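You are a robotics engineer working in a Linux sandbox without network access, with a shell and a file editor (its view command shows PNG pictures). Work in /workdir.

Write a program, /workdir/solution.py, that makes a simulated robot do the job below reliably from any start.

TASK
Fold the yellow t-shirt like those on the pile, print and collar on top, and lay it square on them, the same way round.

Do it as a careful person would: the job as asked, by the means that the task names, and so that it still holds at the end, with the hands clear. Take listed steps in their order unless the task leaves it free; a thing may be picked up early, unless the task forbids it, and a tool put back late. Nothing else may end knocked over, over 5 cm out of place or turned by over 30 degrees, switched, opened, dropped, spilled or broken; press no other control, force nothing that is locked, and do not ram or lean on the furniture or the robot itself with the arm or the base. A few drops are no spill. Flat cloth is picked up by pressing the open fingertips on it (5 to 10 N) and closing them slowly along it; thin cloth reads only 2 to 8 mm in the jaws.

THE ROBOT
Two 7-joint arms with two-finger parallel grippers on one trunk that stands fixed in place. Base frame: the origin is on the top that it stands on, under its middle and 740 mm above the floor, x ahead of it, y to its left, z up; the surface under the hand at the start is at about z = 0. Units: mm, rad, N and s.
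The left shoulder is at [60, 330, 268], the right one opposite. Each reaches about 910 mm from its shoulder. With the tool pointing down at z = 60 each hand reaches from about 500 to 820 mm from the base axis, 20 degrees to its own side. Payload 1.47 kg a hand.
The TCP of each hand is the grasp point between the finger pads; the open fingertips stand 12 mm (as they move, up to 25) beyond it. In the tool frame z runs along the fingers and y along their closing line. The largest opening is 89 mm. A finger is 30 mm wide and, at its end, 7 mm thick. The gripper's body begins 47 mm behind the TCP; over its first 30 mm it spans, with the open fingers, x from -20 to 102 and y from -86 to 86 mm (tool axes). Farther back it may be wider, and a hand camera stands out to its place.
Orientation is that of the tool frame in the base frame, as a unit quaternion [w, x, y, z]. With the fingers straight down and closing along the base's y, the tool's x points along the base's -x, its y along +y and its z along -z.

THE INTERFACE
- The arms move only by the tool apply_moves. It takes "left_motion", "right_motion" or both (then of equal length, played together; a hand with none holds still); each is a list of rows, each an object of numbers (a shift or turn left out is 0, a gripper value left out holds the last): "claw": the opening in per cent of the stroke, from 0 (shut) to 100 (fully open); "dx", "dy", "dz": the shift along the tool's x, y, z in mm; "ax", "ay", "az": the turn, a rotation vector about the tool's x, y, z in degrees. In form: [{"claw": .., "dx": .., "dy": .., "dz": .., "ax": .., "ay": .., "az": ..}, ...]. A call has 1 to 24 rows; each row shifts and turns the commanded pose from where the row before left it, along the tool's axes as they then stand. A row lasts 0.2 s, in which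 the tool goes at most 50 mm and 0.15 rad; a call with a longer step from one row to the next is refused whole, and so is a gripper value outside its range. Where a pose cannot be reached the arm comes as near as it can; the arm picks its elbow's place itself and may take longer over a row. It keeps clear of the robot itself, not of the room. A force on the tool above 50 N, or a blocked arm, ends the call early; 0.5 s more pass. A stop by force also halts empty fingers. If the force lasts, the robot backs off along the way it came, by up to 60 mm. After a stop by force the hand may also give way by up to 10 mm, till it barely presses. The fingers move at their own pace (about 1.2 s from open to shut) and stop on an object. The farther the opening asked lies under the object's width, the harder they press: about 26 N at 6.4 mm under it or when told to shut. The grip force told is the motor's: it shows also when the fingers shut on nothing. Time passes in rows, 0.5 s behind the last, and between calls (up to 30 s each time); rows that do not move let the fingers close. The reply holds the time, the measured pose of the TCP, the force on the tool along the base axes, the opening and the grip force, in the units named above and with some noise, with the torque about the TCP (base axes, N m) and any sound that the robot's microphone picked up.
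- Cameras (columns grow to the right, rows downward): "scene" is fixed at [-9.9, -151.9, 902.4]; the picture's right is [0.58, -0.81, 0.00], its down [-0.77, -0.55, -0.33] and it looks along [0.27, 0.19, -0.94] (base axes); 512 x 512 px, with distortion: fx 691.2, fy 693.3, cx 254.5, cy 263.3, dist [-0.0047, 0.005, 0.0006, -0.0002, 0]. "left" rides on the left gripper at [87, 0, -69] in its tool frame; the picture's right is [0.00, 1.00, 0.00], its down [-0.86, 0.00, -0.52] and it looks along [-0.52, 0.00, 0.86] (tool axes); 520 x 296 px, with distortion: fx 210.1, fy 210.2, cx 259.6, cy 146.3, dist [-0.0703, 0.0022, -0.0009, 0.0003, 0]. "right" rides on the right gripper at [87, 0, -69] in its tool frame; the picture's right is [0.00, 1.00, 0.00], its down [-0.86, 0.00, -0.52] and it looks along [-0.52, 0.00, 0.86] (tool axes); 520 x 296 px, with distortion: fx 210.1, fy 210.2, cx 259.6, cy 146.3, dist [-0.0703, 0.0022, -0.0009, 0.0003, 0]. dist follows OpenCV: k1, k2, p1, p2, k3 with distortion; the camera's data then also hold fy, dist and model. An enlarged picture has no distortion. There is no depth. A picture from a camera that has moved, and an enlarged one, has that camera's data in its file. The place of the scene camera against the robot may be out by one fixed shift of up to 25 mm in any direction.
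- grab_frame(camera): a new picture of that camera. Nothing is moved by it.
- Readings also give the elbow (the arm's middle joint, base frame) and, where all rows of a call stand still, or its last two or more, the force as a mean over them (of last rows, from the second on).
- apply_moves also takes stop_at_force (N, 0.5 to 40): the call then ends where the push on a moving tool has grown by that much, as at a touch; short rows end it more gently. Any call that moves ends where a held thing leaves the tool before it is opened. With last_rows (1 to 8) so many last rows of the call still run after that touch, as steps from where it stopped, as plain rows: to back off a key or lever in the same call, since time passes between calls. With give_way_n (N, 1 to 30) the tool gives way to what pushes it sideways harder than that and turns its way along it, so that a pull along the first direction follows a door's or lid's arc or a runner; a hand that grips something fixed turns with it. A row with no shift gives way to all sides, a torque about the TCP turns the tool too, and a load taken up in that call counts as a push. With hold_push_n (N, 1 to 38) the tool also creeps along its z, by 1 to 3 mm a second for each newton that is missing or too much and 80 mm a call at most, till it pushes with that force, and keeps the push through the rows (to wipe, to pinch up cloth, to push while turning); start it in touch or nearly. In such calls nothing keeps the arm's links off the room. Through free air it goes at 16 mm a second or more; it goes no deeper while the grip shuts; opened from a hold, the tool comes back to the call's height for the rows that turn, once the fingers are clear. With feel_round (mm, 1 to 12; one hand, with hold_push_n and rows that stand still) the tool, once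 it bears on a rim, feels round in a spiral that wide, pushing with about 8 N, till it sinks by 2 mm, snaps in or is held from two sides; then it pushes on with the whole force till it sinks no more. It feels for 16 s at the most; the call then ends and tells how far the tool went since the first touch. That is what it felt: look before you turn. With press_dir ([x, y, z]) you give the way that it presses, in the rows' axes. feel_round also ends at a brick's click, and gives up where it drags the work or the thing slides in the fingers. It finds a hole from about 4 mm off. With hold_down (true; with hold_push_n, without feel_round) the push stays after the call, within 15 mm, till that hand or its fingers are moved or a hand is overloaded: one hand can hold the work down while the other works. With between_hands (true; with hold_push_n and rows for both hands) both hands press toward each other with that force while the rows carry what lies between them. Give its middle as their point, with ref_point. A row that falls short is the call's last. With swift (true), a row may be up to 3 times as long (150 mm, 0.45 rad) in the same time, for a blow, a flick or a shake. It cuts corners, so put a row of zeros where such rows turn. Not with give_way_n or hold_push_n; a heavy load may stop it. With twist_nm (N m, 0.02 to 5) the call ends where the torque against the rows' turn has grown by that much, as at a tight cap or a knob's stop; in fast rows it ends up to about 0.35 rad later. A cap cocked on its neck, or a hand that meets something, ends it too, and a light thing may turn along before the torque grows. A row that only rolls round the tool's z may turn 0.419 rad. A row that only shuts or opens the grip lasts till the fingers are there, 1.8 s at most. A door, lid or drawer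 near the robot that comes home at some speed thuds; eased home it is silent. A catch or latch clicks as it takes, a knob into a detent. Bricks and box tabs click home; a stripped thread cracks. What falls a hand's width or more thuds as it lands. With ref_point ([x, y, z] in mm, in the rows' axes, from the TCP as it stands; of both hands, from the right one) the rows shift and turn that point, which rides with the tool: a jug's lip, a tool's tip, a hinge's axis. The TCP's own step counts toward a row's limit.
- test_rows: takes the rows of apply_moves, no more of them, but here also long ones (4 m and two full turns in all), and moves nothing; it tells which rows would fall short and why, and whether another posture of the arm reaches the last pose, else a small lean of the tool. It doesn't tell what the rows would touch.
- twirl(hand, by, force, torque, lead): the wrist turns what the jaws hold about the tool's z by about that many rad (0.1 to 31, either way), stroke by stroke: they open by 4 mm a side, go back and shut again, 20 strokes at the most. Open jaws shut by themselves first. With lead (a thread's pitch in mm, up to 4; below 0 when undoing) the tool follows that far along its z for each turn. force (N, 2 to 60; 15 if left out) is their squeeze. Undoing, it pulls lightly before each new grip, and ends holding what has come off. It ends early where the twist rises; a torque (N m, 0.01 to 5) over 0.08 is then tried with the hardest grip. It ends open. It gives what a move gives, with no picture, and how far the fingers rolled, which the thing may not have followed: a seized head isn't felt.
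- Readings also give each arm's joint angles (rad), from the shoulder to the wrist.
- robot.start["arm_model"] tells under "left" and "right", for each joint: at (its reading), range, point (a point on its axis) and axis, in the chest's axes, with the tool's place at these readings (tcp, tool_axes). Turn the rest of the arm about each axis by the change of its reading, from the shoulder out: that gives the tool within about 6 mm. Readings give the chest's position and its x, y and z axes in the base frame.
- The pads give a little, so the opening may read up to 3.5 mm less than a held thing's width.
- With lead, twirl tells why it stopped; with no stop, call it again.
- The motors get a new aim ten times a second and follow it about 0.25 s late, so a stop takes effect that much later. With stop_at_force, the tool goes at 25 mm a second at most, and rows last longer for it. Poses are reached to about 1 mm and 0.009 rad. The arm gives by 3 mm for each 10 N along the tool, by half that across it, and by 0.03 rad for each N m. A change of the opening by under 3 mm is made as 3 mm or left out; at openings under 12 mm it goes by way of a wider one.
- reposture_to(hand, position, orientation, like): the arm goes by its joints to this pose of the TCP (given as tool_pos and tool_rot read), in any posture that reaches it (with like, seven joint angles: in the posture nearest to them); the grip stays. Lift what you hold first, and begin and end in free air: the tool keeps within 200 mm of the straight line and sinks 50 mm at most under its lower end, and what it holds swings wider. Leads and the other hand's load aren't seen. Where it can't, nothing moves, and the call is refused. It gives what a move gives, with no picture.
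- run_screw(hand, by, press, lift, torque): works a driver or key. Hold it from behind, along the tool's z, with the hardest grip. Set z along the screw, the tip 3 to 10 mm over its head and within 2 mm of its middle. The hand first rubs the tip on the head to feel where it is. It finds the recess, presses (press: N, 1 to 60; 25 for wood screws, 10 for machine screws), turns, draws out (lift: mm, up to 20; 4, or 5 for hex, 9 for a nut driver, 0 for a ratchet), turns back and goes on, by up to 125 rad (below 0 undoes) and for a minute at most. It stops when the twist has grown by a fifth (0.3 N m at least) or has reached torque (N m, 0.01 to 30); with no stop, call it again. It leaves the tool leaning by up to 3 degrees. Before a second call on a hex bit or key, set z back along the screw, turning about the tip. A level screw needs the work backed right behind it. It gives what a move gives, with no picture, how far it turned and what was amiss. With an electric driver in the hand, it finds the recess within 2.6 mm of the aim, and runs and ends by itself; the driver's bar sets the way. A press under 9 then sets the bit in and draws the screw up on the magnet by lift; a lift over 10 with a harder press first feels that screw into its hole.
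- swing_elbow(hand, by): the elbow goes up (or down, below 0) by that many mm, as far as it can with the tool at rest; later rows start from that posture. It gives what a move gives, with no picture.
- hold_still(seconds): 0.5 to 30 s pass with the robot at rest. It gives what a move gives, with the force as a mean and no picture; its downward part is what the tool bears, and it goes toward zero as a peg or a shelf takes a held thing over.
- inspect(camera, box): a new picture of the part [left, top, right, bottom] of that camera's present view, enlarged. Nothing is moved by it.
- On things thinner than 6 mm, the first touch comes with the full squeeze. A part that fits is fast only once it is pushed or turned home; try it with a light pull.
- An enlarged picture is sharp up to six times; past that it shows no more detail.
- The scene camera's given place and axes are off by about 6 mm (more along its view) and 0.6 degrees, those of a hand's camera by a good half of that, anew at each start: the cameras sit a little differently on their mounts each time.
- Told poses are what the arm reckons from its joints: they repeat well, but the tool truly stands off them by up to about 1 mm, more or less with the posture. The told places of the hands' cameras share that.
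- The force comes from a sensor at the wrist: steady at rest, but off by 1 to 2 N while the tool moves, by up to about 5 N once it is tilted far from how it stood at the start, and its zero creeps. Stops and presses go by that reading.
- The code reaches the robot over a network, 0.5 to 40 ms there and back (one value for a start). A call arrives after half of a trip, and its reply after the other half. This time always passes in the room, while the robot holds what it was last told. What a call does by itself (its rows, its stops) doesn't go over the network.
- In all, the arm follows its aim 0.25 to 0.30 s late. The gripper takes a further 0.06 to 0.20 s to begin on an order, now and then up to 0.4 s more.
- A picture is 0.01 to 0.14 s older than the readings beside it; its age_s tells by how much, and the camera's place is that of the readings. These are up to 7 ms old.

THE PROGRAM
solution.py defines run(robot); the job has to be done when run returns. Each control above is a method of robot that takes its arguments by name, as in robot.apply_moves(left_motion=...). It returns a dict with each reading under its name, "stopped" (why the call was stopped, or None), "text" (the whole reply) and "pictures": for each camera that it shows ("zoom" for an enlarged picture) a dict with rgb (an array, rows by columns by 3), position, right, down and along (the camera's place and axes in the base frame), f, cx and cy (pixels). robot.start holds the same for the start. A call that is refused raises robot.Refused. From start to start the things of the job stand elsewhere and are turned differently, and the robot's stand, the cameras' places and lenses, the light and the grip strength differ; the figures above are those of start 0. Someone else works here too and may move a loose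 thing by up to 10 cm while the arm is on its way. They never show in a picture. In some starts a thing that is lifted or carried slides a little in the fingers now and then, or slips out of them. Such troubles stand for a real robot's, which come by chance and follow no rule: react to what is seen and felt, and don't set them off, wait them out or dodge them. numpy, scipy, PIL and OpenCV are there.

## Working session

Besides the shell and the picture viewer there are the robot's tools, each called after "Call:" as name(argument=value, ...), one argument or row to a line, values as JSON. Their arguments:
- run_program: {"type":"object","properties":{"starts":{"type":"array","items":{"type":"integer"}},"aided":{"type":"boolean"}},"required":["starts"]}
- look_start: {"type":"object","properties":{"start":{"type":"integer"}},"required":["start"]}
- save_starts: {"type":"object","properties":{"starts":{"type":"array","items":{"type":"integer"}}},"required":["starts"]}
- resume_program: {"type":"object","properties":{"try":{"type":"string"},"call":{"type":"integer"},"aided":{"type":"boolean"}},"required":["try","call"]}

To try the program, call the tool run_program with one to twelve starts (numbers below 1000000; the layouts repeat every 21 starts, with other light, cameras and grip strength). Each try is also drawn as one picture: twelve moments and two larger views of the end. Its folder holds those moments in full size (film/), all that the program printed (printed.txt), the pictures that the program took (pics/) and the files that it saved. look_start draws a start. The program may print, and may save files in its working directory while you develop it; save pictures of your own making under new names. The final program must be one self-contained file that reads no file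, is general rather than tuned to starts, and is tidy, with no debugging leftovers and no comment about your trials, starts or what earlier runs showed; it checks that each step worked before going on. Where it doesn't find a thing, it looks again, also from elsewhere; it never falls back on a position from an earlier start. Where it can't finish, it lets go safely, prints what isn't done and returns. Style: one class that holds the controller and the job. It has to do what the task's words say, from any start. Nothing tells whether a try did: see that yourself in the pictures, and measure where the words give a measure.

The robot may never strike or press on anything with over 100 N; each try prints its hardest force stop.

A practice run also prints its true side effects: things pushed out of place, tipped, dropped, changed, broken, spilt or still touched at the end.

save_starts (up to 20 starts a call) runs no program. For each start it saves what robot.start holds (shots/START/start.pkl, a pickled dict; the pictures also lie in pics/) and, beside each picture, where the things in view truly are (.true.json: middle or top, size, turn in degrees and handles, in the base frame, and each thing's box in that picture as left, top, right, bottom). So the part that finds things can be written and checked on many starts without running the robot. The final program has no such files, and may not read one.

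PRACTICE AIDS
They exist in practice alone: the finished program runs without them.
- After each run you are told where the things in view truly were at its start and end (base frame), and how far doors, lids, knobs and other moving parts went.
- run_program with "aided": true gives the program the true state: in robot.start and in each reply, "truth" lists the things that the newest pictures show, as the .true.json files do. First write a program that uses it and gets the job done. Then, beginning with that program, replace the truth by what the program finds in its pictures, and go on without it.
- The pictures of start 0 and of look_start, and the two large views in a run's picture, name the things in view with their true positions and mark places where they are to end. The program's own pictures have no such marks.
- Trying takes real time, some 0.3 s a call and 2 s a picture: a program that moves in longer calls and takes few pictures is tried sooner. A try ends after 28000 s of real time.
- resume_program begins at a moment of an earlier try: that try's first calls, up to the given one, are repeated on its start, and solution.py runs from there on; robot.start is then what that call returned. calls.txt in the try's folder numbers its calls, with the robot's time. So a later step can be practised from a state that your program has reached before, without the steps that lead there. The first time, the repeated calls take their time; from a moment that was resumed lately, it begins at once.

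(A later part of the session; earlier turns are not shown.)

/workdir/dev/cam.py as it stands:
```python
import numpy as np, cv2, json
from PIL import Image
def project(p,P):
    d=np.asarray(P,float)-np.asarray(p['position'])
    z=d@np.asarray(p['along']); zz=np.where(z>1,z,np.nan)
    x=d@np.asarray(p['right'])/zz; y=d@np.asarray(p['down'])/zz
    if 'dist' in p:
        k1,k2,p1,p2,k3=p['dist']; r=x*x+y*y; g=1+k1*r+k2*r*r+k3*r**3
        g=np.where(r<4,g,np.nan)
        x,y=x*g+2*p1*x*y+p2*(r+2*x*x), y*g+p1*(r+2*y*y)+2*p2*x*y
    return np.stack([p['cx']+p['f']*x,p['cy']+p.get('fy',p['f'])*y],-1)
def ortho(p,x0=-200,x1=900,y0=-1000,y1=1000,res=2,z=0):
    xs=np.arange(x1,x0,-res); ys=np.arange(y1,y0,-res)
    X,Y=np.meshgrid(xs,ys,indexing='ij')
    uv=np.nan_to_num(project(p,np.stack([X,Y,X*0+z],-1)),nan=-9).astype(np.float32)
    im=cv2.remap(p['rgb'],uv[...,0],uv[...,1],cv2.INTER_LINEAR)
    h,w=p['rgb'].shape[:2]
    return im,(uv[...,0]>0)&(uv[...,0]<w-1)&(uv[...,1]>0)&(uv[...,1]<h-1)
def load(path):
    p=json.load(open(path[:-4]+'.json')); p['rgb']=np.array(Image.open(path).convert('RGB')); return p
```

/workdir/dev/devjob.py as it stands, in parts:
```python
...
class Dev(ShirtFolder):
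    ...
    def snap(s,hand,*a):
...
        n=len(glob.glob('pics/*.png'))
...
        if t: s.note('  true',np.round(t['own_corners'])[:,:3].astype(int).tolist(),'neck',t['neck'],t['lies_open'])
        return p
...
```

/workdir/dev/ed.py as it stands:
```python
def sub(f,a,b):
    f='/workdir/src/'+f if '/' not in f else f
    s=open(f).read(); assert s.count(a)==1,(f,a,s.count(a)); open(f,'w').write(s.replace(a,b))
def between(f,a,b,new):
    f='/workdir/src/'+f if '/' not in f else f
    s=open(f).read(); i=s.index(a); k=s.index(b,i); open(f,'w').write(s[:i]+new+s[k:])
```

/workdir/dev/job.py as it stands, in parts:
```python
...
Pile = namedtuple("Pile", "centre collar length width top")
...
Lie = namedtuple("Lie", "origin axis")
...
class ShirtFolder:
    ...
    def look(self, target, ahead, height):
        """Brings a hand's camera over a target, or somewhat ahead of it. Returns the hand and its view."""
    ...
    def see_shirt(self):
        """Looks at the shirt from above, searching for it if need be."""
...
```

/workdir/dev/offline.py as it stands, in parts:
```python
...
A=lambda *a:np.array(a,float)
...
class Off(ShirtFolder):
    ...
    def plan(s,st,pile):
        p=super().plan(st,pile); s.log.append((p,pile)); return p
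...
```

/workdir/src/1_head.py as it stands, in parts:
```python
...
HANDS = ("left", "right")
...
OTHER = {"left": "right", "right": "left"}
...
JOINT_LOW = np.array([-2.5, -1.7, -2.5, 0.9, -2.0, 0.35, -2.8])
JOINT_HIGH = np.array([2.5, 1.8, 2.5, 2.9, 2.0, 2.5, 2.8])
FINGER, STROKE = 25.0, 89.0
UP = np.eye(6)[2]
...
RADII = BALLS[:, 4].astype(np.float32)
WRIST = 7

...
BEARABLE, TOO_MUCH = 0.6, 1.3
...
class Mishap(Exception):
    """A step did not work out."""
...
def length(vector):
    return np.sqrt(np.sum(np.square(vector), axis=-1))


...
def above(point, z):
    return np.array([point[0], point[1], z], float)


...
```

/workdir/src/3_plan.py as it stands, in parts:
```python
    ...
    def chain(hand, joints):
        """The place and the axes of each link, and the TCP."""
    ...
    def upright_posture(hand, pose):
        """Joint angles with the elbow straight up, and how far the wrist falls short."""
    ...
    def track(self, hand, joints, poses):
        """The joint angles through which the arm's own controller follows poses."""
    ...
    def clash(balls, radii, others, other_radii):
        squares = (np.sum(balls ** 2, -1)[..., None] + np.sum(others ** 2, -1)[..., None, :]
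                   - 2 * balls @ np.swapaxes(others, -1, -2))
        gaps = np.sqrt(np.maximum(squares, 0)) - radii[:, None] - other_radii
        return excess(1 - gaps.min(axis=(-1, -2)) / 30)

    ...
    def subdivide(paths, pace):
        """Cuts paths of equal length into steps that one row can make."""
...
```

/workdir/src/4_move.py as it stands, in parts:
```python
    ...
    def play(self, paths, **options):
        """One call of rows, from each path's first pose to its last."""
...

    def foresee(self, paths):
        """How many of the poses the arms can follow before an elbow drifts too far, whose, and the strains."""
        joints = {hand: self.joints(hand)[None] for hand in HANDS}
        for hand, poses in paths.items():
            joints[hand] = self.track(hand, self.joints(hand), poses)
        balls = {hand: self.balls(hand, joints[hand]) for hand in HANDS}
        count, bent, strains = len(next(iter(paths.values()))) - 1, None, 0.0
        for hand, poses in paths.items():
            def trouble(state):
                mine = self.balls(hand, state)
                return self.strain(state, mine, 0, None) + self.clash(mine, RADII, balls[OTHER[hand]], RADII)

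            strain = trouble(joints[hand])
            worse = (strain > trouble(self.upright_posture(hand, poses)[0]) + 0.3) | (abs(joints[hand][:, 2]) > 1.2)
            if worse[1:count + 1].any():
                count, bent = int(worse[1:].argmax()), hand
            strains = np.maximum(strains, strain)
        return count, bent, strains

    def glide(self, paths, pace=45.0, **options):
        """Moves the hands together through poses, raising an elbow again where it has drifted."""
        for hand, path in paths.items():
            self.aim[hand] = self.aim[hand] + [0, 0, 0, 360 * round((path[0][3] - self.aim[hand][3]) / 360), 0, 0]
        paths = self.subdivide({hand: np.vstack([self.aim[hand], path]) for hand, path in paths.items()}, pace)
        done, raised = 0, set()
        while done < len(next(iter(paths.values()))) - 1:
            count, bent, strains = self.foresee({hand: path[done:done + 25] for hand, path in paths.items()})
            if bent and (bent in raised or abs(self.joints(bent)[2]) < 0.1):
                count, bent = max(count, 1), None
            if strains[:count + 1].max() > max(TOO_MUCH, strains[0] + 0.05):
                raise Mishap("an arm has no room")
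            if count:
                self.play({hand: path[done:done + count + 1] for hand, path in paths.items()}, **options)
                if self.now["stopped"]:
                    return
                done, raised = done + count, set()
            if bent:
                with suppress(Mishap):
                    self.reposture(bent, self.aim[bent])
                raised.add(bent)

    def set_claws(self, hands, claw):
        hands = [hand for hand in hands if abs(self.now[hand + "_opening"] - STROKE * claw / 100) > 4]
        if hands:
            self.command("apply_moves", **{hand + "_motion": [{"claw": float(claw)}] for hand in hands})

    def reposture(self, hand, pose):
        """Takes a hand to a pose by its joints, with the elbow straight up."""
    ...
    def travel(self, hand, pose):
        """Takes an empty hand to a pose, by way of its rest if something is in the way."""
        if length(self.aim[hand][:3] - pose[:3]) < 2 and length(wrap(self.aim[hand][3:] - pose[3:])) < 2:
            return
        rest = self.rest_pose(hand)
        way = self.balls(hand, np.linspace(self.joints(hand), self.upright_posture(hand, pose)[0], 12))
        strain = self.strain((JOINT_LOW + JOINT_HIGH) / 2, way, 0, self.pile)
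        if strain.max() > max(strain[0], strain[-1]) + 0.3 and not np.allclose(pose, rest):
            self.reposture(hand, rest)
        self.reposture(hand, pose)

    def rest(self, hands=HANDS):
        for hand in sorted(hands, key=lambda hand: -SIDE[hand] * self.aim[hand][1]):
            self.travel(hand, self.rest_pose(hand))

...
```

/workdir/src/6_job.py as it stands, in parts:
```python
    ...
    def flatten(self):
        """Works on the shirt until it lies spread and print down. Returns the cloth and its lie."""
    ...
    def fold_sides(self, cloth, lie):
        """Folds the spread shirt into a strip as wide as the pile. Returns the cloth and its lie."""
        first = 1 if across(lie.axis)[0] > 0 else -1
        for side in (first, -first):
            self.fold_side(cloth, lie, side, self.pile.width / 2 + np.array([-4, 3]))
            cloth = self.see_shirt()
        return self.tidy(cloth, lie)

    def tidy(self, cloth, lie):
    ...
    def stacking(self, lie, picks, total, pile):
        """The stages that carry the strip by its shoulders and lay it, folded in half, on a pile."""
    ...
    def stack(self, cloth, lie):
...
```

```bash
cd /workdir; cat dev/devjob.py; cat solution.py; cat dev/offline.py; cat dev/ed.py; cat dev/snaps.py; ls tries 2>/dev/null | tail -40
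```

```text
import sys,time,pickle,glob,os,traceback
sys.path.insert(0,'/workdir/dev')
from job import *
np.set_printoptions(precision=1,suppress=True,linewidth=200)
class Proxy:
    def __init__(s,robot,n=0): s._r=robot; s.n=n; s.Refused=robot.Refused; s.start=robot.start; s.truth=robot.start.get('truth'); s.t=0
    def __getattr__(s,name):
        f=getattr(s._r,name)
        def g(**k):
            s.n+=1; r=f(**k)
            if r.get('truth') and r.get('pictures'): s.truth=r['truth']
            s.t=r.get('t',s.t)
            return r
        return g
STATE=('far','ends','pile','home','spot','aim','holding','extra')
class Dev(ShirtFolder):
    def __init__(s,robot,resume=None):
        s.t0=time.time(); s.extra={}
        super().__init__(Proxy(robot,resume[1] if resume else 0))
        if resume:
            f=glob.glob('/workdir/runs/%s_*/state_%03d.pkl'%resume)[0]
            for k,v in pickle.load(open(f,'rb')).items(): setattr(s,k,v)
    def save(s):
        pickle.dump({k:getattr(s,k) for k in STATE if hasattr(s,k)},open('state_%03d.pkl'%s.robot.n,'wb'))
    def note(s,*w):
        with open('log.txt','a') as f: print(f'[{time.time()-s.t0:.0f}s t={s.robot.t:.0f} c{s.robot.n}]',*w,file=f)
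    def command(s,name,**k):
        super().command(name,**k)
        q=s.now
        extra=[l for l in q['text'].split('\n') if not l.startswith(('left_','right_','chest','t:')) and 'joints allow' not in l and 'as much as was asked' not in l]
        with open('moves.txt','a') as f:
            print(f'[{time.time()-s.t0:.0f}s t={s.robot.t:.0f} c{s.robot.n}]',name,{a:(len(b) if 'motion' in a else b) for a,b in k.items() if a not in('position','orientation','like')},*[f"{h[0]}:{np.round(s.measured(h)).astype(int).tolist()} F{q[h+'_wrist_force']} o{q[h+'_opening']} q3={q[h+'_joint angles'][2]:.1f} e{q[h+'_elbow'][0]:.0f}" for h in HANDS],q['stopped'] or '',extra or '',file=f)
    def shirt_truth(s):
        return next((t for t in s.robot.truth or [] if t['name']=='yellow t-shirt'),None)
    def snap(s,hand,*a):
        p=super().snap(hand,*a); t=s.shirt_truth()
        n=len(glob.glob('pics/*.png'))
        pickle.dump(dict(picture=p[-1],view=p,truth=s.robot.truth,far=s.far,ends=s.ends,pile=s.pile),open('snap_%03d.pkl'%s.robot.n,'wb'))
        if t: s.note('  true',np.round(t['own_corners'])[:,:3].astype(int).tolist(),'neck',t['neck'],t['lies_open'])
        return p
    def plan(s,*a):
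        p=super().plan(*a); s.note(f'  plan {p.cost:.0f}/{p.strain:.2f}'); return p
def traced(name,save=False):
    def f(s,*a,**k):
        if save: s.save()
        s.note('>',name,*[np.round(x) if isinstance(x,np.ndarray) else x for x in a if not isinstance(x,(Cloth,dict))])
        r=getattr(ShirtFolder,name)(s,*a,**k)
        if name in('find_pile','check_pile'): s.note('  pile',s.pile,round(s.far),np.round(s.ends))
        if name=='see_shirt': s.note('  area',len(r.points)*4,'print',len(r.printed)*4)
        if name=='stretch': s.note('  span',length((s.aim['left']-s.aim['right'])[:2]).round(),s.now['stopped'])
        if name=='pinch': s.note('  grip',[s.now[h+'_opening'] for h in a[0]])
        return r
    setattr(Dev,name,f)
for n in 'find_pile check_pile see_shirt return_pile'.split(): traced(n,True)
for n in 'tuck trail spread stretch lay_out fold_side stack shove bring_pile pinch'.split(): traced(n)
import sys; sys.path.insert(0,'/workdir/dev')
from devjob import *
def side(j):
    c=j.pile.centre
    j.set_claws(HANDS,100)
    j.travel('right',np.array([c[0],c[1]-200,130,90,-40,0.]))
    j.glide({'right':[np.array([c[0],c[1]-170,60,90,-70,0.])]})
    j.snap('right',above(c,70))
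    j.glide({'right':[np.array([c[0],c[1]-170,130,90,-40,0.]),np.array([c[0]-40,c[1]-60,160,90,-30,0.])]})
    j.snap('right',above(c,70))
def run(robot):
    j=Dev(robot,('028',151)); j.rest()
    side(j)
import sys,time; sys.path.insert(0,'/workdir/dev')
import job
from job import *
from cam import load
np.set_printoptions(precision=2,suppress=True,linewidth=170)
A=lambda *a:np.array(a,float)
LAY={0:(680,-900,600,265,-425,-96),1:(675,-620,880,204,-80,-104),2:(565,-510,990,221,534,91),3:(565,-715,780,318,348,111),4:(565,-790,685,351,310,89),5:(560,-800,700,326,253,120),6:(565,-480,1010,218,549,61),7:(565,-700,800,326,321,91),8:(665,-585,890,259,-148,-62),9:(565,-405,1100,290,692,75),10:(580,-900,590,277,111,79),11:(560,-700,800,364,349,76),12:(670,-790,700,287,-416,-79),13:(515,-450,1050,213,640,83),14:(530,-650,850,296,491,98),15:(462,-595,895,290,512,81),16:(565,-600,900,268,455,80),17:(565,-600,900,277,402,97),18:(565,-650,850,328,388,73),19:(462,-795,700,274,281,82),20:(562,-900,600,263,88,105)}
class Off(ShirtFolder):
    def __init__(s,k=4):
        s.cells = ORIGIN + CELL * np.moveaxis(np.indices(GRID), 0, -1)
        f,a,b,x,y,t=LAY[k]; s.far=f; s.ends=(a,b); s.pile=Pile(A(x,y),wrap(t+90),229,189,62); s.home=None; s.holding=set(); s.aim={h:s.rest_pose(h) for h in HANDS}; s.log=[]
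    def plan(s,st,pile):
        p=super().plan(st,pile); s.log.append((p,pile)); return p
    def pinch(s,*a): pass
    def hover(s,*a): pass
    def glide(s,p,*a,**k):
        for h in p: s.aim[h]=np.array(p[h][-1])
    def release(s,*a): pass
    def command(s,*a,**k): pass
    def stretch(s,m): pass
    def check_pile(s): pass
    def crease_seen(s,*a): pass
    def report(s,tag,verbose=.45):
        from why import why
        out=f"{tag}:"+','.join(f"{p.cost:.0f}/{p.strain:.2f}" for p,_ in s.log)
        if s.log and min(p.strain for p,_ in s.log)>verbose:
            p,pile=min(s.log,key=lambda a:a[0].strain); p=p._replace(paths={h:np.vstack([q[h] for q in p.paths]) for h in p.paths[0]})
            out+='\n   '+why(s,p,pile,vars(job))+'\n  '
        s.log=[]; return out
    def shape(s,poly):
        m=np.zeros(GRID,np.uint8); cv2.fillPoly(m,[((np.array(poly)-ORIGIN)/CELL)[:,::-1].astype(np.int32)],1)
        c=cv2.findContours(m,cv2.RETR_EXTERNAL,cv2.CHAIN_APPROX_NONE)[0][0]
        return Cloth(s.cells[m>0],ORIGIN+CELL*c[:,0,::-1],[])
    def tee(s,lie,half):
        return s.shape([placed(lie,t,a) for t,a in half]+[placed(lie,t,-a) for t,a in half[::-1]])
FLAT=[(0,159),(240,159),(250,190),(350,190),(385,135),(425,58),(418,10)]
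STRIP=[(0,90),(405,90),(425,58),(418,10)]
SLEEVED=[(0,159),(240,159),(300,240),(320,230)]
def attempt(f,*a):
    try: return f(*a)
    except Mishap as m: print('MISHAP',m)
if __name__=='__main__':
  for k in map(int,sys.argv[1:]):
    t=time.time(); j=Off(k); o=[f'== {k}']; s=j.pile_side()
    hy={1:200,8:180}.get(k,j.pile.centre[1]-s*330); heap=j.shape([A(300,hy)+110*unit(a) for a in range(0,360,30)])
    if j.room(j.pile)<j.room_needed(): attempt(j.bring_pile,heap); o.append(j.report(f'bring {j.pile.centre.round()}'))
    s=j.pile_side(); w=j.work_centre(); o.append(f'work {w}')
    attempt(j.trail,heap,A(200,hy+40)); o.append(j.report('trail'))
    y=j.wide_centre(285); x=min(390,j.far-130); long=j.shape([(x,y-260),(x+60,y),(x,y+250),(x-60,y)])
    for e in j.far_ends(long): attempt(j.trail,long,e); o.append(j.report('trail'))
    attempt(j.spread,long,j.far_ends(long)); o.append(j.report('spread'))
    end=min(j.far-35,515); y=j.wide_centre(245); c=j.tee(Lie(A(max(end-300,215),y),A(1,0)),SLEEVED)
    for q in (1,-1): attempt(j.spread,c,[A(max(end-290,200),y+q*120),A(end,y-q*240)]); o.append(j.report('spread2'))
    for up in (True,False): attempt(j.lay_out,c,j.find_hem(c),up); o.append(j.report('lay'))
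    for d in (s,):
        lie=Lie(w-A(0,d*212),A(0,d)); c=j.tee(lie,FLAT); hem=j.find_hem(c); l2=j.spread_lie(c,hem)
        attempt(j.lay_out,c,hem,True); o.append(j.report('\n flip'))
        for q in (1,-1): attempt(j.fold_side,c,l2,q,[86,93]); o.append(j.report('fold'))
        attempt(j.stack,j.tee(lie,STRIP),lie); o.append(j.report(f'stack {j.pile.centre.round()}'))
    print(' '.join(o),f'{time.time()-t:.0f}s',flush=True)
def sub(f,a,b):
    f='/workdir/src/'+f if '/' not in f else f
    s=open(f).read(); assert s.count(a)==1,(f,a,s.count(a)); open(f,'w').write(s.replace(a,b))
def between(f,a,b,new):
    f='/workdir/src/'+f if '/' not in f else f
    s=open(f).read(); i=s.index(a); k=s.index(b,i); open(f,'w').write(s[:i]+new+s[k:])
"snaps.py 'RUNGLOB:n1,n2|all' ... [box=x0,x1,y0,y1] [res=2] : top views of the program's looks"
import sys,glob,pickle; sys.path.insert(0,'/workdir/dev')
from cam import *
box=(60,640,-420,380); res=2; z=3; files=[]
for a in sys.argv[1:]:
    if a.startswith('box='): box=[int(v) for v in a[4:].split(',')]
    elif a.startswith('res='): res=float(a[4:])
    elif a.startswith('z='): z=float(a[2:])
    else:
        r,_,ns=a.partition(':')
        for d in sorted(glob.glob('/workdir/runs/%s*'%r)):
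            fs=sorted(glob.glob(d+'/snap_*.pkl'))
            if ns.startswith('s'): fs=eval('fs[%s]'%ns[1:].replace('..',':'))
            elif ns: fs=[f for f in fs if str(int(f[-7:-4])) in ns.split(',')]
            files+=fs
ims=[]; x0,x1,y0,y1=box
px=lambda p:(int((y1-p[1])/res),int((x1-p[0])/res))
for f in files:
    d=pickle.load(open(f,'rb')); im=ortho(d['picture'],*box,res,z)[0].copy()
    for x in range(-(-x0//100)*100,x1,100): im[px((x,0))[1]-1,::5]=255
    for y in range(-(-y0//100)*100,y1,100): im[::5,px((0,y))[0]-1]=255 if y else (255,0,0)
    for t in d['truth'] or []:
        if 'own_corners' in t:
            for n,p in zip('HHSSN',t['own_corners']+[t['neck']]): cv2.putText(im,n,(px(p)[0]-4,px(p)[1]+4),0,.4,(255,0,0),1)
    cv2.putText(im,f.split('/')[-2].replace('_start','s')+' c'+f[-7:-4],(4,14),0,.45,(255,255,255),1); ims.append(im)
cols=max(1,1650//ims[0].shape[1])
while len(ims)>cols and len(ims)%cols: ims.append(ims[0]*0)
Image.fromarray(np.vstack([np.hstack(ims[i:i+cols]) for i in range(0,len(ims),cols)])).save('/workdir/tmp/a.png')
```

```bash
cd /workdir; cat dev/build.sh; bash dev/build.sh; ls runs; cat > solution.py <<'E'
import sys; sys.path.insert(0,'/workdir/dev')
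from devjob import *
def side(j):
    c=j.pile.centre
    j.rest()
    j.set_claws(HANDS,100)
    j.travel('right',np.array([c[0],c[1]-220,150,90,-40,0.]))
    j.glide({'right':[np.array([c[0],c[1]-190,70,90,-70,0.])]})
    j.snap('right',above(c,70))
def run(robot):
    j=Dev(robot,('026',97))
    cloth,lie=j.flatten(); cloth,lie=j.fold_sides(cloth,lie); j.stack(cloth,lie); j.look(above(j.pile.centre,80),0,470.0)
    side(j)
E
```

```text
cd /workdir; cat src/1_head.py src/2_init.py src/3_plan.py src/4_move.py src/5_see.py src/6_job.py > dev/job.py
002_start1
004_start0
005_start4
006_start0
006_start1
006_start10
006_start13
006_start14
006_start2
006_start3
006_start4
006_start5
006_start6
006_start7
006_start9
007_start4
008_start4
009_start4
010_start4
011_start4
012_start4
013_start4
014_start4
015_start4
016_start4
017_start4
018_start4
019_start4
020_start4
021_start4
022_start4
023_start4
024_start4
025_start4
026_start4
027_start4
028_start4
029_start4
030_start4
```

Call:
resume_program(
  try="026_start4",
  call=97,
  aided=true,
)

```text
start 4: the program crashed; ended at 284 s after 52 calls; force stops 0; side effects: kid tee is still touched; picture: runs/031_start4/film.png
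truly, at the start (base frame, mm): yellow t-shirt middle [306.0, -7.0, 26.0], its own corners (two of the hem, then the upper outer ends) [[288.0, -4.0, 1.0], [331.0, -55.0, 1.0], [358.0, -87.0, 5.0], [229.0, 54.0, 1.0]], the middle of its top edge [326.0, -121.0, 1.0], 24% lying open; folded yellow t-shirt middle [351.0, 310.0, 52.0], turned 89.0 degrees; folded yellow t-shirt middle [344.0, 305.0, 31.0], turned 90.0 degrees; folded yellow t-shirt middle [351.0, 314.0, 10.0], turned 88.0 degrees
truly, at the end (base frame, mm): yellow t-shirt middle [364.0, 320.0, 95.0], its own corners (two of the hem, then the upper outer ends) [[238.0, 289.0, 81.0], [239.0, 349.0, 89.0], [311.0, 389.0, 92.0], [387.0, 241.0, 71.0]], the middle of its top edge [357.0, 308.0, 189.0], 27% lying open; folded yellow t-shirt middle [350.0, 317.0, 52.0], turned 91.0 degrees; folded yellow t-shirt middle [342.0, 311.0, 31.0], turned 92.0 degrees; folded yellow t-shirt middle [350.0, 315.0, 10.0], turned 88.0 degrees
Traceback (most recent call last):
  File "solution.py", line 12, in run
    cloth,lie=j.flatten(); cloth,lie=j.fold_sides(cloth,lie); j.stack(cloth,lie); j.look(above(j.pile.centre,80),0,470.0)
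                                                              ~~~~~~~^^^^^^^^^^^
  File "/workdir/dev/devjob.py", line 47, in f
    r=getattr(ShirtFolder,name)(s,*a,**k)
  File "/workdir/dev/job.py", line 1097, in stack
    self.glide(lay, 24)
    ~~~~~~~~~~^^^^^^^^^
  File "/workdir/dev/job.py", line 462, in glide
    raise Mishap("an arm has no room")
job.Mishap: an arm has no room
```

```bash
cd /workdir; cat runs/031_start4/log.txt | cut -c1-260; tail -8 runs/031_start4/moves.txt | cut -c1-330; python3 dev/snaps.py 031 box=100,600,-330,480 res=1.5
```

```text
[1s t=188 c98] > see_shirt
[13s t=196 c103]   true [[489, -247, 6], [214, -239, 6], [205, 48, 1], [553, 12, 2]] neck [383.0, 160.0, 2.0] 0.87
[13s t=196 c103]   area 128980 print 0
[13s t=196 c103] > fold_side Lie(origin=array([ 359.6, -248.2]), axis=array([0., 1.])) -1 [86. 93.]
[14s t=196 c103]   plan 5/0.04
[14s t=196 c103] > pinch 40 [-1.  0.]
[44s t=209 c108]   grip [3.9, 4.8]
[61s t=211 c110] crease left [326.8 151.9] 95.15092623852102 93.0
[63s t=211 c111] crease right [ 27.8 116. ] 92.43468160377391 86.0
[89s t=215 c114] > see_shirt
[105s t=224 c119]   true [[396, -245, 9], [216, -240, 6], [205, 48, 1], [445, 25, 36]] neck [382.0, 160.0, 2.0] 0.69
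[105s t=224 c119]   area 101520 print 0
[105s t=224 c119] > fold_side Lie(origin=array([ 359.6, -248.2]), axis=array([0., 1.])) 1 [86. 93.]
[105s t=224 c119]   plan 3/0.02
[105s t=224 c119] > pinch 40 [ 1. -0.]
[130s t=234 c124]   grip [3.6, 3.6]
[158s t=238 c126] crease left [336.5 160.8] 106.00799875938644 93.0
[160s t=238 c127] crease right [ 21.3 118.6] 102.59074245713809 86.0
[189s t=242 c130] > see_shirt
[201s t=250 c135]   true [[389, -244, 9], [317, -247, 19], [342, 42, 32], [445, 24, 36]] neck [383.0, 161.0, 2.0] 0.52
[201s t=250 c135]   area 75008 print 0
[201s t=250 c135] strip [81. 81. 82. 91. 93. 96. 95. 93. 92. 92. 91. 90.] [84. 89. 90. 90. 89. 89. 90. 89. 91. 92. 93. 95.]
[201s t=250 c135] > stack Lie(origin=array([ 354.3, -251.7]), axis=array([0., 1.]))
[201s t=250 c135] picks [392.2 -76.7 392.2  88. ] 428.6492666344373
[201s t=250 c135] > check_pile
[206s t=252 c138]   true [[389, -244, 9], [317, -247, 19], [342, 42, 32], [445, 24, 36]] neck [383.0, 161.0, 2.0] 0.52
[206s t=252 c138]   pile Pile(centre=array([348.4, 314.3]), collar=np.float64(-178.78112483024597), length=np.float64(213.11604980949696), width=np.float64(179.5491785937272), top=np.float64(52.74505605671181)) 564 [-782.  698.]
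[207s t=252 c138]   plan 14/0.03
[209s t=252 c138]   plan 14/0.03
[209s t=252 c138] > pinch 36
[256s t=265 c143]   grip [3.3, 3.3]
[223s t=262 c142] apply_moves {'left_motion': 3, 'right_motion': 3} l:[284, 144, 10, -3, 0, 0] F[0.4, 0.6, 0.6] o31.5 q3=-0.0 e68 r:[448, 137, 12, -2, 12, 0] F[-0.9, 0.0, -0.2] o32.1 q3=0.1 e235  
[256s t=265 c143] apply_moves {'left_motion': 3, 'right_motion': 3, 'hold_push_n': 7.0} l:[285, 144, 4, -3, 0, 0] F[-0.3, 0.3, 5.7] o3.3 q3=-0.0 e74 r:[447, 139, 5, -2, 12, 1] F[-1.2, 0.4, 7.9] o3.3 q3=0.1 e236  
[297s t=270 c144] apply_moves {'left_motion': 24, 'right_motion': 24} l:[267, 117, 470, -17, 0, 0] F[0.3, 0.8, -0.4] o3.3 q3=0.0 e7 r:[422, 74, 468, -32, 12, 11] F[-1.2, -0.2, -0.8] o2.7 q3=0.0 e157  
[319s t=274 c145] apply_moves {'left_motion': 12, 'right_motion': 12} l:[249, 399, 471, -89, 0, -12] F[0.1, 0.4, -0.1] o3.3 q3=-0.6 e18 r:[253, 237, 468, -74, 12, 12] F[-0.8, -0.2, -0.6] o2.7 q3=0.1 e110  
[332s t=276 c146] hold_still {'seconds': 2.0} l:[249, 398, 471, -89, 0, -12] F[0.0, 0.3, -0.1] o3.3 q3=-0.6 e18 r:[253, 237, 468, -74, 12, 11] F[-0.7, 0.0, -0.8] o2.7 q3=0.1 e110  
[381s t=281 c147] apply_moves {'left_motion': 24, 'right_motion': 24} l:[388, 403, 186, -89, -5, 12] F[0.0, 0.4, -0.1] o3.3 q3=-1.0 e-48 r:[390, 238, 183, -89, 0, 12] F[-0.4, 0.1, -0.4] o2.4 q3=-0.0 e148  
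[391s t=282 c148] apply_moves {'left_motion': 2, 'right_motion': 2} l:[355, 403, 158, -89, -9, 12] F[0.4, 0.2, -0.1] o3.3 q3=-1.0 e-89 r:[358, 236, 154, -89, 0, 12] F[-0.7, 0.1, -0.4] o2.4 q3=-0.0 e137  
[405s t=284 c149] reposture_to {'hand': 'left'} l:[334, 408, 199, -90, -9, 12] F[0.3, -0.5, -0.1] o3.3 q3=-0.9 e-132 r:[356, 237, 154, -89, 0, 12] F[-0.9, 0.5, -0.3] o2.4 q3=-0.0 e136 stopped (left hand): the arm was blocked (upper arm on something outside); the commanded pose is now the measured one ['the left upper arm leant o
```

View /workdir/tmp/a.png

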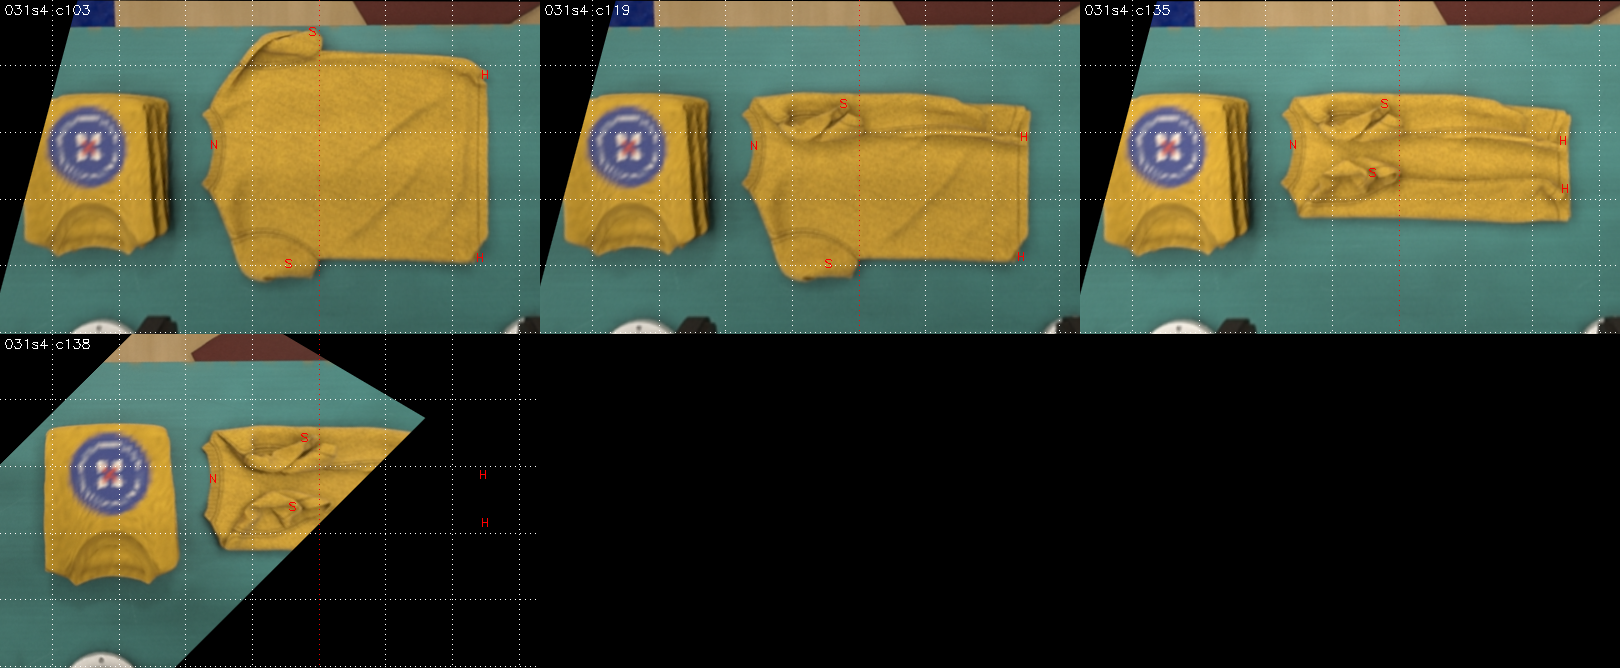

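View /workdir/runs/031_start4/film.png

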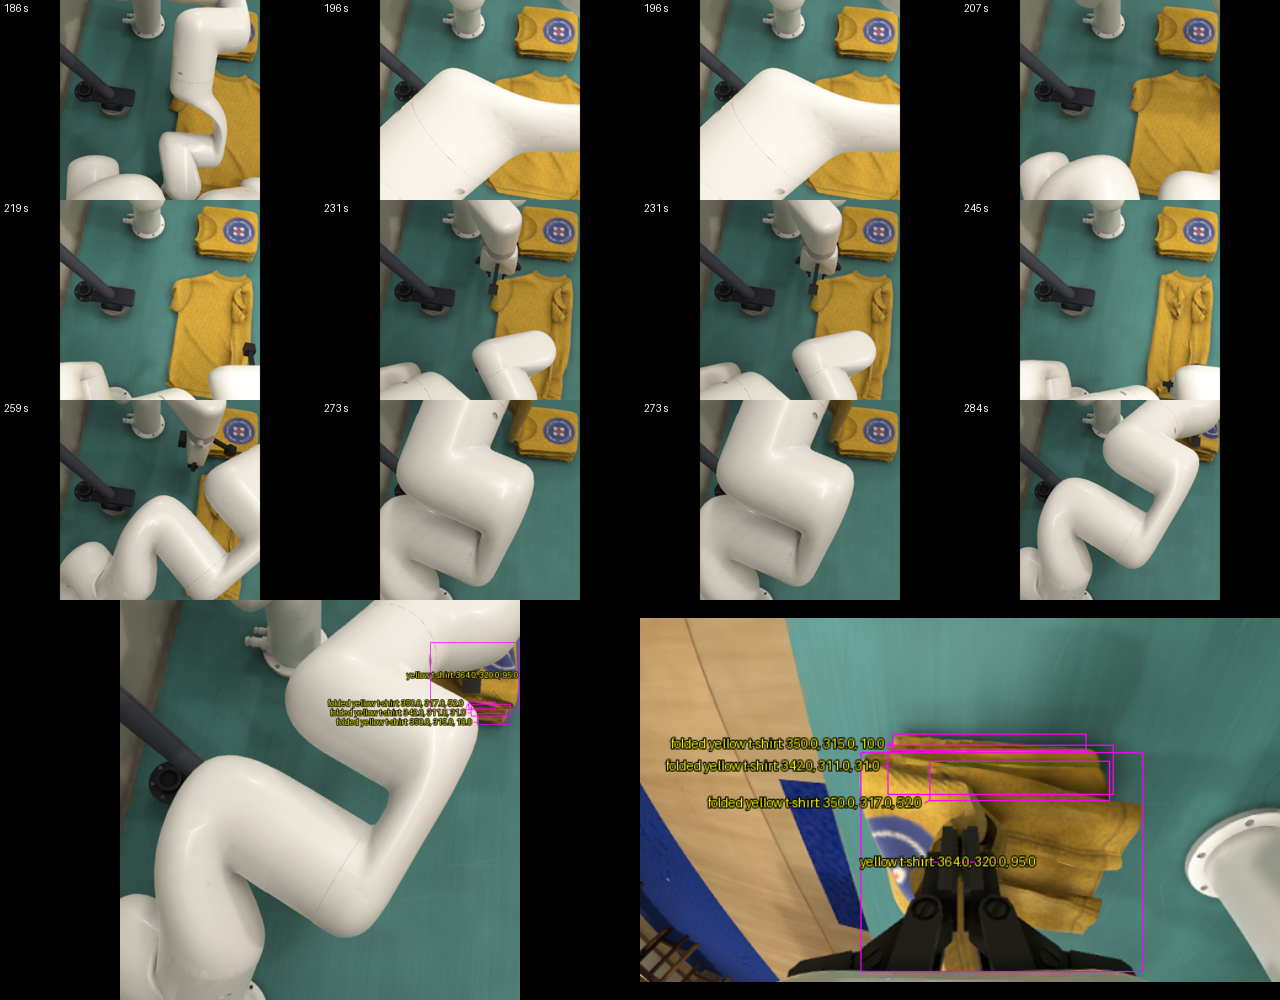

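```bash
cd /workdir; ls runs/031_start4 | head -30; tail -1 runs/031_start4/moves.txt | cut -c250-900; tail -5 runs/031_start4/calls.txt | cut -c1-600; grep -h reposture runs/03[01]*/moves.txt runs/02[5-9]*/moves.txt | wc -l
```

```text
calls.txt
film
film.png
log.txt
moves.txt
pics
printed.txt
snap_103.pkl
snap_119.pkl
snap_135.pkl
snap_138.pkl
solution.py
state_098.pkl
state_114.pkl
state_130.pkl
state_135.pkl
outside); the commanded pose is now the measured one ['the left upper arm leant on something, up to 51 N', 'stops so far: 1', 'stopped (left hand): the arm was blocked (upper arm on something outside); the commanded pose is now the measured one']
145 273.5 s apply_moves
146 276.0 s hold_still
147 281.4 s apply_moves
148 282.5 s apply_moves
149 283.9 s reposture_to
110
```

```bash
cd /workdir; cat > tmp/t1.py <<'E'
import sys,pickle; sys.path.insert(0,'/workdir/dev')
from offline import *
j=Off(4)
for k,v in pickle.load(open('runs/031_start4/state_135.pkl','rb')).items(): setattr(j,k,v)
j.pile=Pile(A(348.4,314.3),-178.78,213.1,179.5,52.7)
lie=Lie(A(354.3,-251.7),A(0,1.)); picks=A([392.2,-76.7],[392.2,88])
grasp,lift,lay,ret=j.plan(j.stacking(lie,picks,428.6,j.pile),j.pile).paths
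h='left'
def run(q,start,path):
    P=j.subdivide({h:np.vstack([start,path])},30)[h]
    Q=j.track(h,q,P)
    return P,Q
q=j.upright_posture(h,grasp[h][-1])[0]
P,Q=run(q,grasp[h][-1],lift[h])
P2,Q2=run(Q[-1],lift[h][-1],np.vstack([lay[h],ret[h]]))
P3,Q3=run(j.upright_posture(h,lift[h][-1])[0],lift[h][-1],np.vstack([lay[h],ret[h]]))
for name,(p,q) in dict(lift=(P,Q),lay=(P2,Q2),lay_up=(P3,Q3)).items():
    print(name)
    for a,b in list(zip(p,q))[::3]: print(a.round(),b,j.chain(h,b)[0][3].round(), j.upright_posture(h,a)[0][:4])
i=np.argmin(abs(P2[:,0]-355)+abs(P2[:,2]-158))
u=j.upright_posture(h,P2[i])[0]
for b in np.linspace(Q2[i],u,8): print(b,j.chain(h,b)[0][3].round(),j.chain(h,b)[2].round())
E
python3 tmp/t1.py
```

```text
lift
[266. 140.   0.   0.   0.   0.] [-0.74 -0.14  0.    2.92 -0.    0.36 -0.74] [ 68. 322. 565.] [-0.74 -0.14 -0.    2.92]
[266. 128.  65.   0.   0.   0.] [-0.76 -0.38 -0.02  2.86 -0.01  0.66 -0.77] [ 17. 370. 560.] [-0.78 -0.38 -0.    2.86]
[265. 116. 130.  -0.   0.   0.] [-0.77 -0.51 -0.03  2.74 -0.02  0.92 -0.79] [-11. 397. 549.] [-0.81 -0.51 -0.    2.74]
[265.  91. 209.   0.   0.   0.] [-0.79 -0.54 -0.06  2.52 -0.03  1.16 -0.83] [-17. 404. 546.] [-0.86 -0.54 -0.    2.52]
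[265.  67. 288.  -0.   0.   0.] [-0.8  -0.5  -0.08  2.26 -0.04  1.37 -0.87] [ -8. 395. 550.] [-0.91 -0.5  -0.    2.26]
[265.  51. 362.  -0.   0.   0.] [-0.81 -0.42 -0.1   1.99 -0.04  1.57 -0.89] [  6. 379. 557.] [-0.94 -0.42 -0.    1.99]
[265.  51. 427.  -0.   0.   0.] [-0.8  -0.36 -0.1   1.74 -0.03  1.75 -0.9 ] [ 19. 365. 561.] [-0.94 -0.35 -0.    1.74]
[262.  72. 470.  -5.   0.   0.] [-0.81 -0.35 -0.07  1.6  -0.02  1.89 -0.79] [ 22. 364. 561.] [-0.91 -0.35 -0.    1.6 ]
[251. 137. 470. -20.   0.   0.] [-0.84 -0.51  0.03  1.73  0.01  1.93 -0.47] [ -5. 404. 549.] [-0.79 -0.51 -0.    1.73]
[243. 201. 470. -35.   0.  -2.] [-0.9  -0.66  0.15  1.8   0.06  1.99 -0.15] [-20. 444. 531.] [-0.57 -0.65 -0.    1.8 ]
[241. 260. 470. -49.   0.  -8.] [-0.98 -0.75  0.32  1.8   0.09  2.08  0.16] [-17. 475. 516.] [-0.19 -0.66 -0.    1.8 ]
[242. 326. 470. -67.   0. -12.] [-1.1  -0.81  0.48  1.73  0.18  2.23  0.5 ] [  1. 501. 504.] [ 0.09 -0.59  0.    1.74]
[249. 401. 470. -89.   0. -12.] [-1.28 -0.9   0.56  1.64  0.39  2.41  0.89] [ 29. 532. 485.] [ 0.28 -0.54  0.    1.71]
lay
[249. 401. 470. -89.   0. -12.] [-1.28 -0.9   0.56  1.64  0.39  2.41  0.89] [ 29. 532. 485.] [ 0.28 -0.54  0.    1.71]
[285. 402. 412. -89.   0. -12.] [-1.31 -0.98  0.65  1.83  0.48  2.26  0.9 ] [ 33. 552. 465.] [ 0.25 -0.53  0.    1.9 ]
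[334. 403. 367. -89.   0.  -4.] [-1.31 -1.09  0.69  1.99  0.63  2.07  0.92] [ 31. 571. 440.] [ 0.25 -0.56  0.    2.07]
[386. 404. 324. -89.   0.   0.] [-1.36 -1.12  0.81  2.07  0.77  1.91  0.93] [ 45. 580. 428.] [ 0.22 -0.48  0.    2.15]
[455. 406. 307. -89.   0.   0.] [-1.52 -1.04  1.    1.93  0.84  1.83  0.98] [ 92. 570. 442.] [ 0.19 -0.26  0.    2.01]
[481. 406. 262. -89.   0.   0.] [-1.56 -1.06  1.11  1.97  0.92  1.73  0.98] [106. 574. 432.] [ 0.18 -0.17  0.    2.06]
[440. 405. 222. -89.   0.   8.] [-1.32 -1.23  1.02  2.32  1.03  1.59  0.91] [ 37. 599. 392.] [ 0.21 -0.41  0.    2.42]
[379. 404. 178. -89.  -6.  12.] [-1.04 -1.49  1.01  2.62  1.07  1.54  0.94] [-47. 603. 320.] [ 0.33 -0.63  0.    2.72]
[323. 403. 123. -89. -12.   8.] [-0.82 -1.65  1.14  2.77  1.08  1.57  1.05] [-107.  577.  265.] [ 0.46 -0.66  0.    2.87]
[270. 402.  85. -89. -18.   0.] [-0.66 -1.69  1.29  2.81  1.05  1.66  1.17] [-140.  549.  246.] [ 0.59 -0.56  0.    2.91]
[251. 401. 135. -89. -18.  -6.] [-0.76 -1.62  1.1   2.71  0.82  1.78  1.13] [-120.  567.  278.] [ 0.6  -0.65  0.    2.79]
lay_up
[249. 401. 470. -89.   0. -12.] [ 0.28 -0.54 -0.    1.71  0.06  2.17  1.86] [-40. 301. 547.] [ 0.28 -0.54  0.    1.71]
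[285. 402. 412. -89.   0. -12.] [ 0.27 -0.53 -0.01  1.9   0.05  1.98  1.82] [-39. 302. 547.] [ 0.25 -0.53  0.    1.9 ]
[334. 403. 367. -89.   0.  -4.] [ 0.27 -0.56 -0.01  2.07  0.01  1.7   1.81] [-47. 300. 544.] [ 0.25 -0.56  0.    2.07]
[386. 404. 324. -89.   0.   0.] [ 0.26 -0.48 -0.03  2.15 -0.01  1.47  1.79] [-27. 306. 552.] [ 0.22 -0.48  0.    2.15]
[455. 406. 307. -89.   0.   0.] [ 0.25 -0.26 -0.05  2.01 -0.01  1.39  1.75] [ 36. 321. 565.] [ 0.19 -0.26  0.    2.01]
[481. 406. 262. -89.   0.   0.] [ 0.25 -0.17 -0.06  2.06 -0.01  1.26  1.74] [ 62. 327. 566.] [ 0.18 -0.17  0.    2.06]
[440. 405. 222. -89.   0.   8.] [ 0.25 -0.41 -0.04  2.42 -0.05  0.99  1.79] [ -5. 311. 558.] [ 0.21 -0.41  0.    2.42]
[379. 404. 178. -89.  -6.  12.] [ 0.24 -0.63  0.09  2.72 -0.14  0.88  1.93] [-67. 304. 536.] [ 0.33 -0.63  0.    2.72]
[323. 403. 123. -89. -12.   8.] [ 0.27 -0.67  0.21  2.88 -0.15  0.88  2.06] [-80. 303. 529.] [ 0.46 -0.66  0.    2.87]
[270. 402.  85. -89. -18.   0.] [ 0.32 -0.59  0.3   2.92 -0.12  0.96  2.19] [-60. 307. 539.] [ 0.59 -0.56  0.    2.91]
[251. 401. 135. -89. -18.  -6.] [ 0.34 -0.67  0.25  2.8  -0.07  1.25  2.12] [-79. 295. 529.] [ 0.6  -0.65  0.    2.79]
[-0.95 -1.58  1.05  2.69  1.08  1.53  0.98] [-74. 594. 292.] [354. 407. 184.]
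[-0.76 -1.45  0.9   2.71  0.88  1.44  1.14] [-121.  556.  337.] [334. 417. 218.]
[-0.56 -1.32  0.75  2.72  0.69  1.35  1.3 ] [-152.  507.  379.] [321. 415. 241.]
[-0.37 -1.19  0.6   2.74  0.49  1.26  1.46] [-167.  451.  418.] [316. 407. 252.]
[-0.18 -1.05  0.45  2.75  0.3   1.17  1.61] [-163.  394.  454.] [320. 399. 251.]
[ 0.01 -0.92  0.3   2.76  0.1   1.07  1.77] [-144.  344.  485.] [331. 395. 238.]
[ 0.2  -0.79  0.15  2.78 -0.09  0.98  1.93] [-110.  303.  511.] [343. 398. 215.]
[ 0.39 -0.66  0.    2.79 -0.28  0.89  2.09] [-68. 277. 531.] [354. 408. 184.]
```

```bash
cd /workdir; cat > tmp/e.py <<'E'
import sys; sys.path.insert(0,'/workdir/dev')
from ed import *
between('4_move.py','    def foresee(','    def set_claws(','''    def foresee(self, paths):
        """How many of the poses the arms can follow before an elbow is due to be raised, whose, and the strains."""
        joints = {hand: self.joints(hand)[None] for hand in HANDS}
        for hand, poses in paths.items():
            joints[hand] = self.track(hand, self.joints(hand), poses)
        balls = {hand: self.balls(hand, joints[hand]) for hand in HANDS}
        count, bent, strains = min(len(next(iter(paths.values()))) - 1, 24), None, 0.0
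        for hand, poses in paths.items():
            upright = self.upright_posture(hand, poses)[0]
            ideal = self.balls(hand, upright)
            strain, least = (self.strain(state, mine, 0, None) + self.clash(mine, RADII, balls[OTHER[hand]], RADII)
                             for state, mine in ((joints[hand], balls[hand]), (upright, ideal)))
            worse = (strain > least + 0.3) | (abs(joints[hand][:, 2]) > 1.2)
            drifted = length(balls[hand] - ideal)[:, ELBOW] > 130
            due = (worse | drifted & (worse.any() | (poses[:, 2] > 400)))[1:count + 1]
            if due.any():
                count, bent = int(due.argmax()), hand
            strains = np.maximum(strains, strain)
        return count, bent, strains

    def raise_elbow(self, hand):
        """Puts a drifted elbow straight up again, if there is room for the swing."""
        swing = self.balls(hand, np.linspace(self.joints(hand), self.upright_posture(hand, self.aim[hand])[0], 8))
        if self.strain(JOINT_MIDDLE, swing, 0, None).max() < 1:
            with suppress(Mishap):
                self.reposture(hand, self.aim[hand])

    def glide(self, paths, pace=45.0, **options):
        """Moves the hands together through poses, raising an elbow again where it has drifted."""
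        for hand, path in paths.items():
            self.aim[hand] = self.aim[hand] + [0, 0, 0, 360 * round((path[0][3] - self.aim[hand][3]) / 360), 0, 0]
        paths = self.subdivide({hand: np.vstack([self.aim[hand], path]) for hand, path in paths.items()}, pace)
        done, raised = 0, set()
        while done < len(next(iter(paths.values()))) - 1:
            count, bent, strains = self.foresee({hand: path[done:] for hand, path in paths.items()})
            if not count and (bent in raised or abs(self.joints(bent)[2]) < 0.1):
                count, bent = min(len(strains) - 1, 3), None
            if strains[:count + 1].max() > max(TOO_MUCH, strains[0] + 0.05):
                raise Mishap("an arm has no room")
            if not count:
                self.raise_elbow(bent)
                raised.add(bent)
                continue
            self.play({hand: path[done:done + count + 1] for hand, path in paths.items()}, **options)
            if self.now["stopped"]:
                return
            done, raised = done + count, set()

''')
sub('1_head.py','WRIST = 7','ELBOW, WRIST = 3, 7')
sub('1_head.py','FINGER, STROKE','JOINT_MIDDLE = (JOINT_LOW + JOINT_HIGH) / 2\nFINGER, STROKE')
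sub('4_move.py','(JOINT_LOW + JOINT_HIGH) / 2','JOINT_MIDDLE')
E
python3 tmp/e.py; bash dev/build.sh
sed -i 's/q3={q\[h+._joint angles.\]\[2\]:.1f} e{q\[h+._elbow.\]\[0\]:.0f}/q3={q[h+'"'"'_joint angles'"'"'][2]:.1f} e{np.round(q[h+'"'"'_elbow'"'"']).astype(int).tolist()}/' dev/devjob.py; grep -c "e{np.round" dev/devjob.py
cat > solution.py <<'E'
import sys; sys.path.insert(0,'/workdir/dev')
from devjob import *
def side(j):
    c=j.pile.centre
    j.rest()
    j.set_claws(HANDS,100)
    j.travel('right',np.array([c[0],c[1]-220,150,90,-40,0.]))
    j.glide({'right':[np.array([c[0],c[1]-190,70,90,-70,0.])]})
    j.snap('right',above(c,70))
def run(robot):
    j=Dev(robot,('031',130))
    cloth=j.see_shirt(); lie=Lie(np.array([359.6,-248.2]),np.array([0,1.]))
    cloth,lie=j.tidy(cloth,lie); j.stack(cloth,lie); j.look(above(j.pile.centre,80),0,470.0)
    side(j)
E
```

```text
1
```

Call:
resume_program(
  try="031_start4",
  call=130,
  aided=true,
)

```text
start 4: the program ran to its end; ended at 312 s after 36 calls; force stops 0; side effects: none; picture: runs/032_start4/film.png
truly, at the start (base frame, mm): yellow t-shirt middle [306.0, -7.0, 26.0], its own corners (two of the hem, then the upper outer ends) [[288.0, -4.0, 1.0], [331.0, -55.0, 1.0], [358.0, -87.0, 5.0], [229.0, 54.0, 1.0]], the middle of its top edge [326.0, -121.0, 1.0], 24% lying open; folded yellow t-shirt middle [351.0, 310.0, 52.0], turned 89.0 degrees; folded yellow t-shirt middle [344.0, 305.0, 31.0], turned 90.0 degrees; folded yellow t-shirt middle [351.0, 314.0, 10.0], turned 88.0 degrees
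truly, at the end (base frame, mm): yellow t-shirt middle [356.0, 325.0, 77.0], its own corners (two of the hem, then the upper outer ends) [[231.0, 297.0, 82.0], [237.0, 343.0, 79.0], [359.0, 355.0, 70.0], [395.0, 252.0, 71.0]], the middle of its top edge [280.0, 297.0, 81.0], 25% lying open; folded yellow t-shirt middle [342.0, 311.0, 31.0], turned 92.0 degrees; folded yellow t-shirt middle [350.0, 317.0, 52.0], turned 91.0 degrees; folded yellow t-shirt middle [350.0, 315.0, 10.0], turned 88.0 degrees
```

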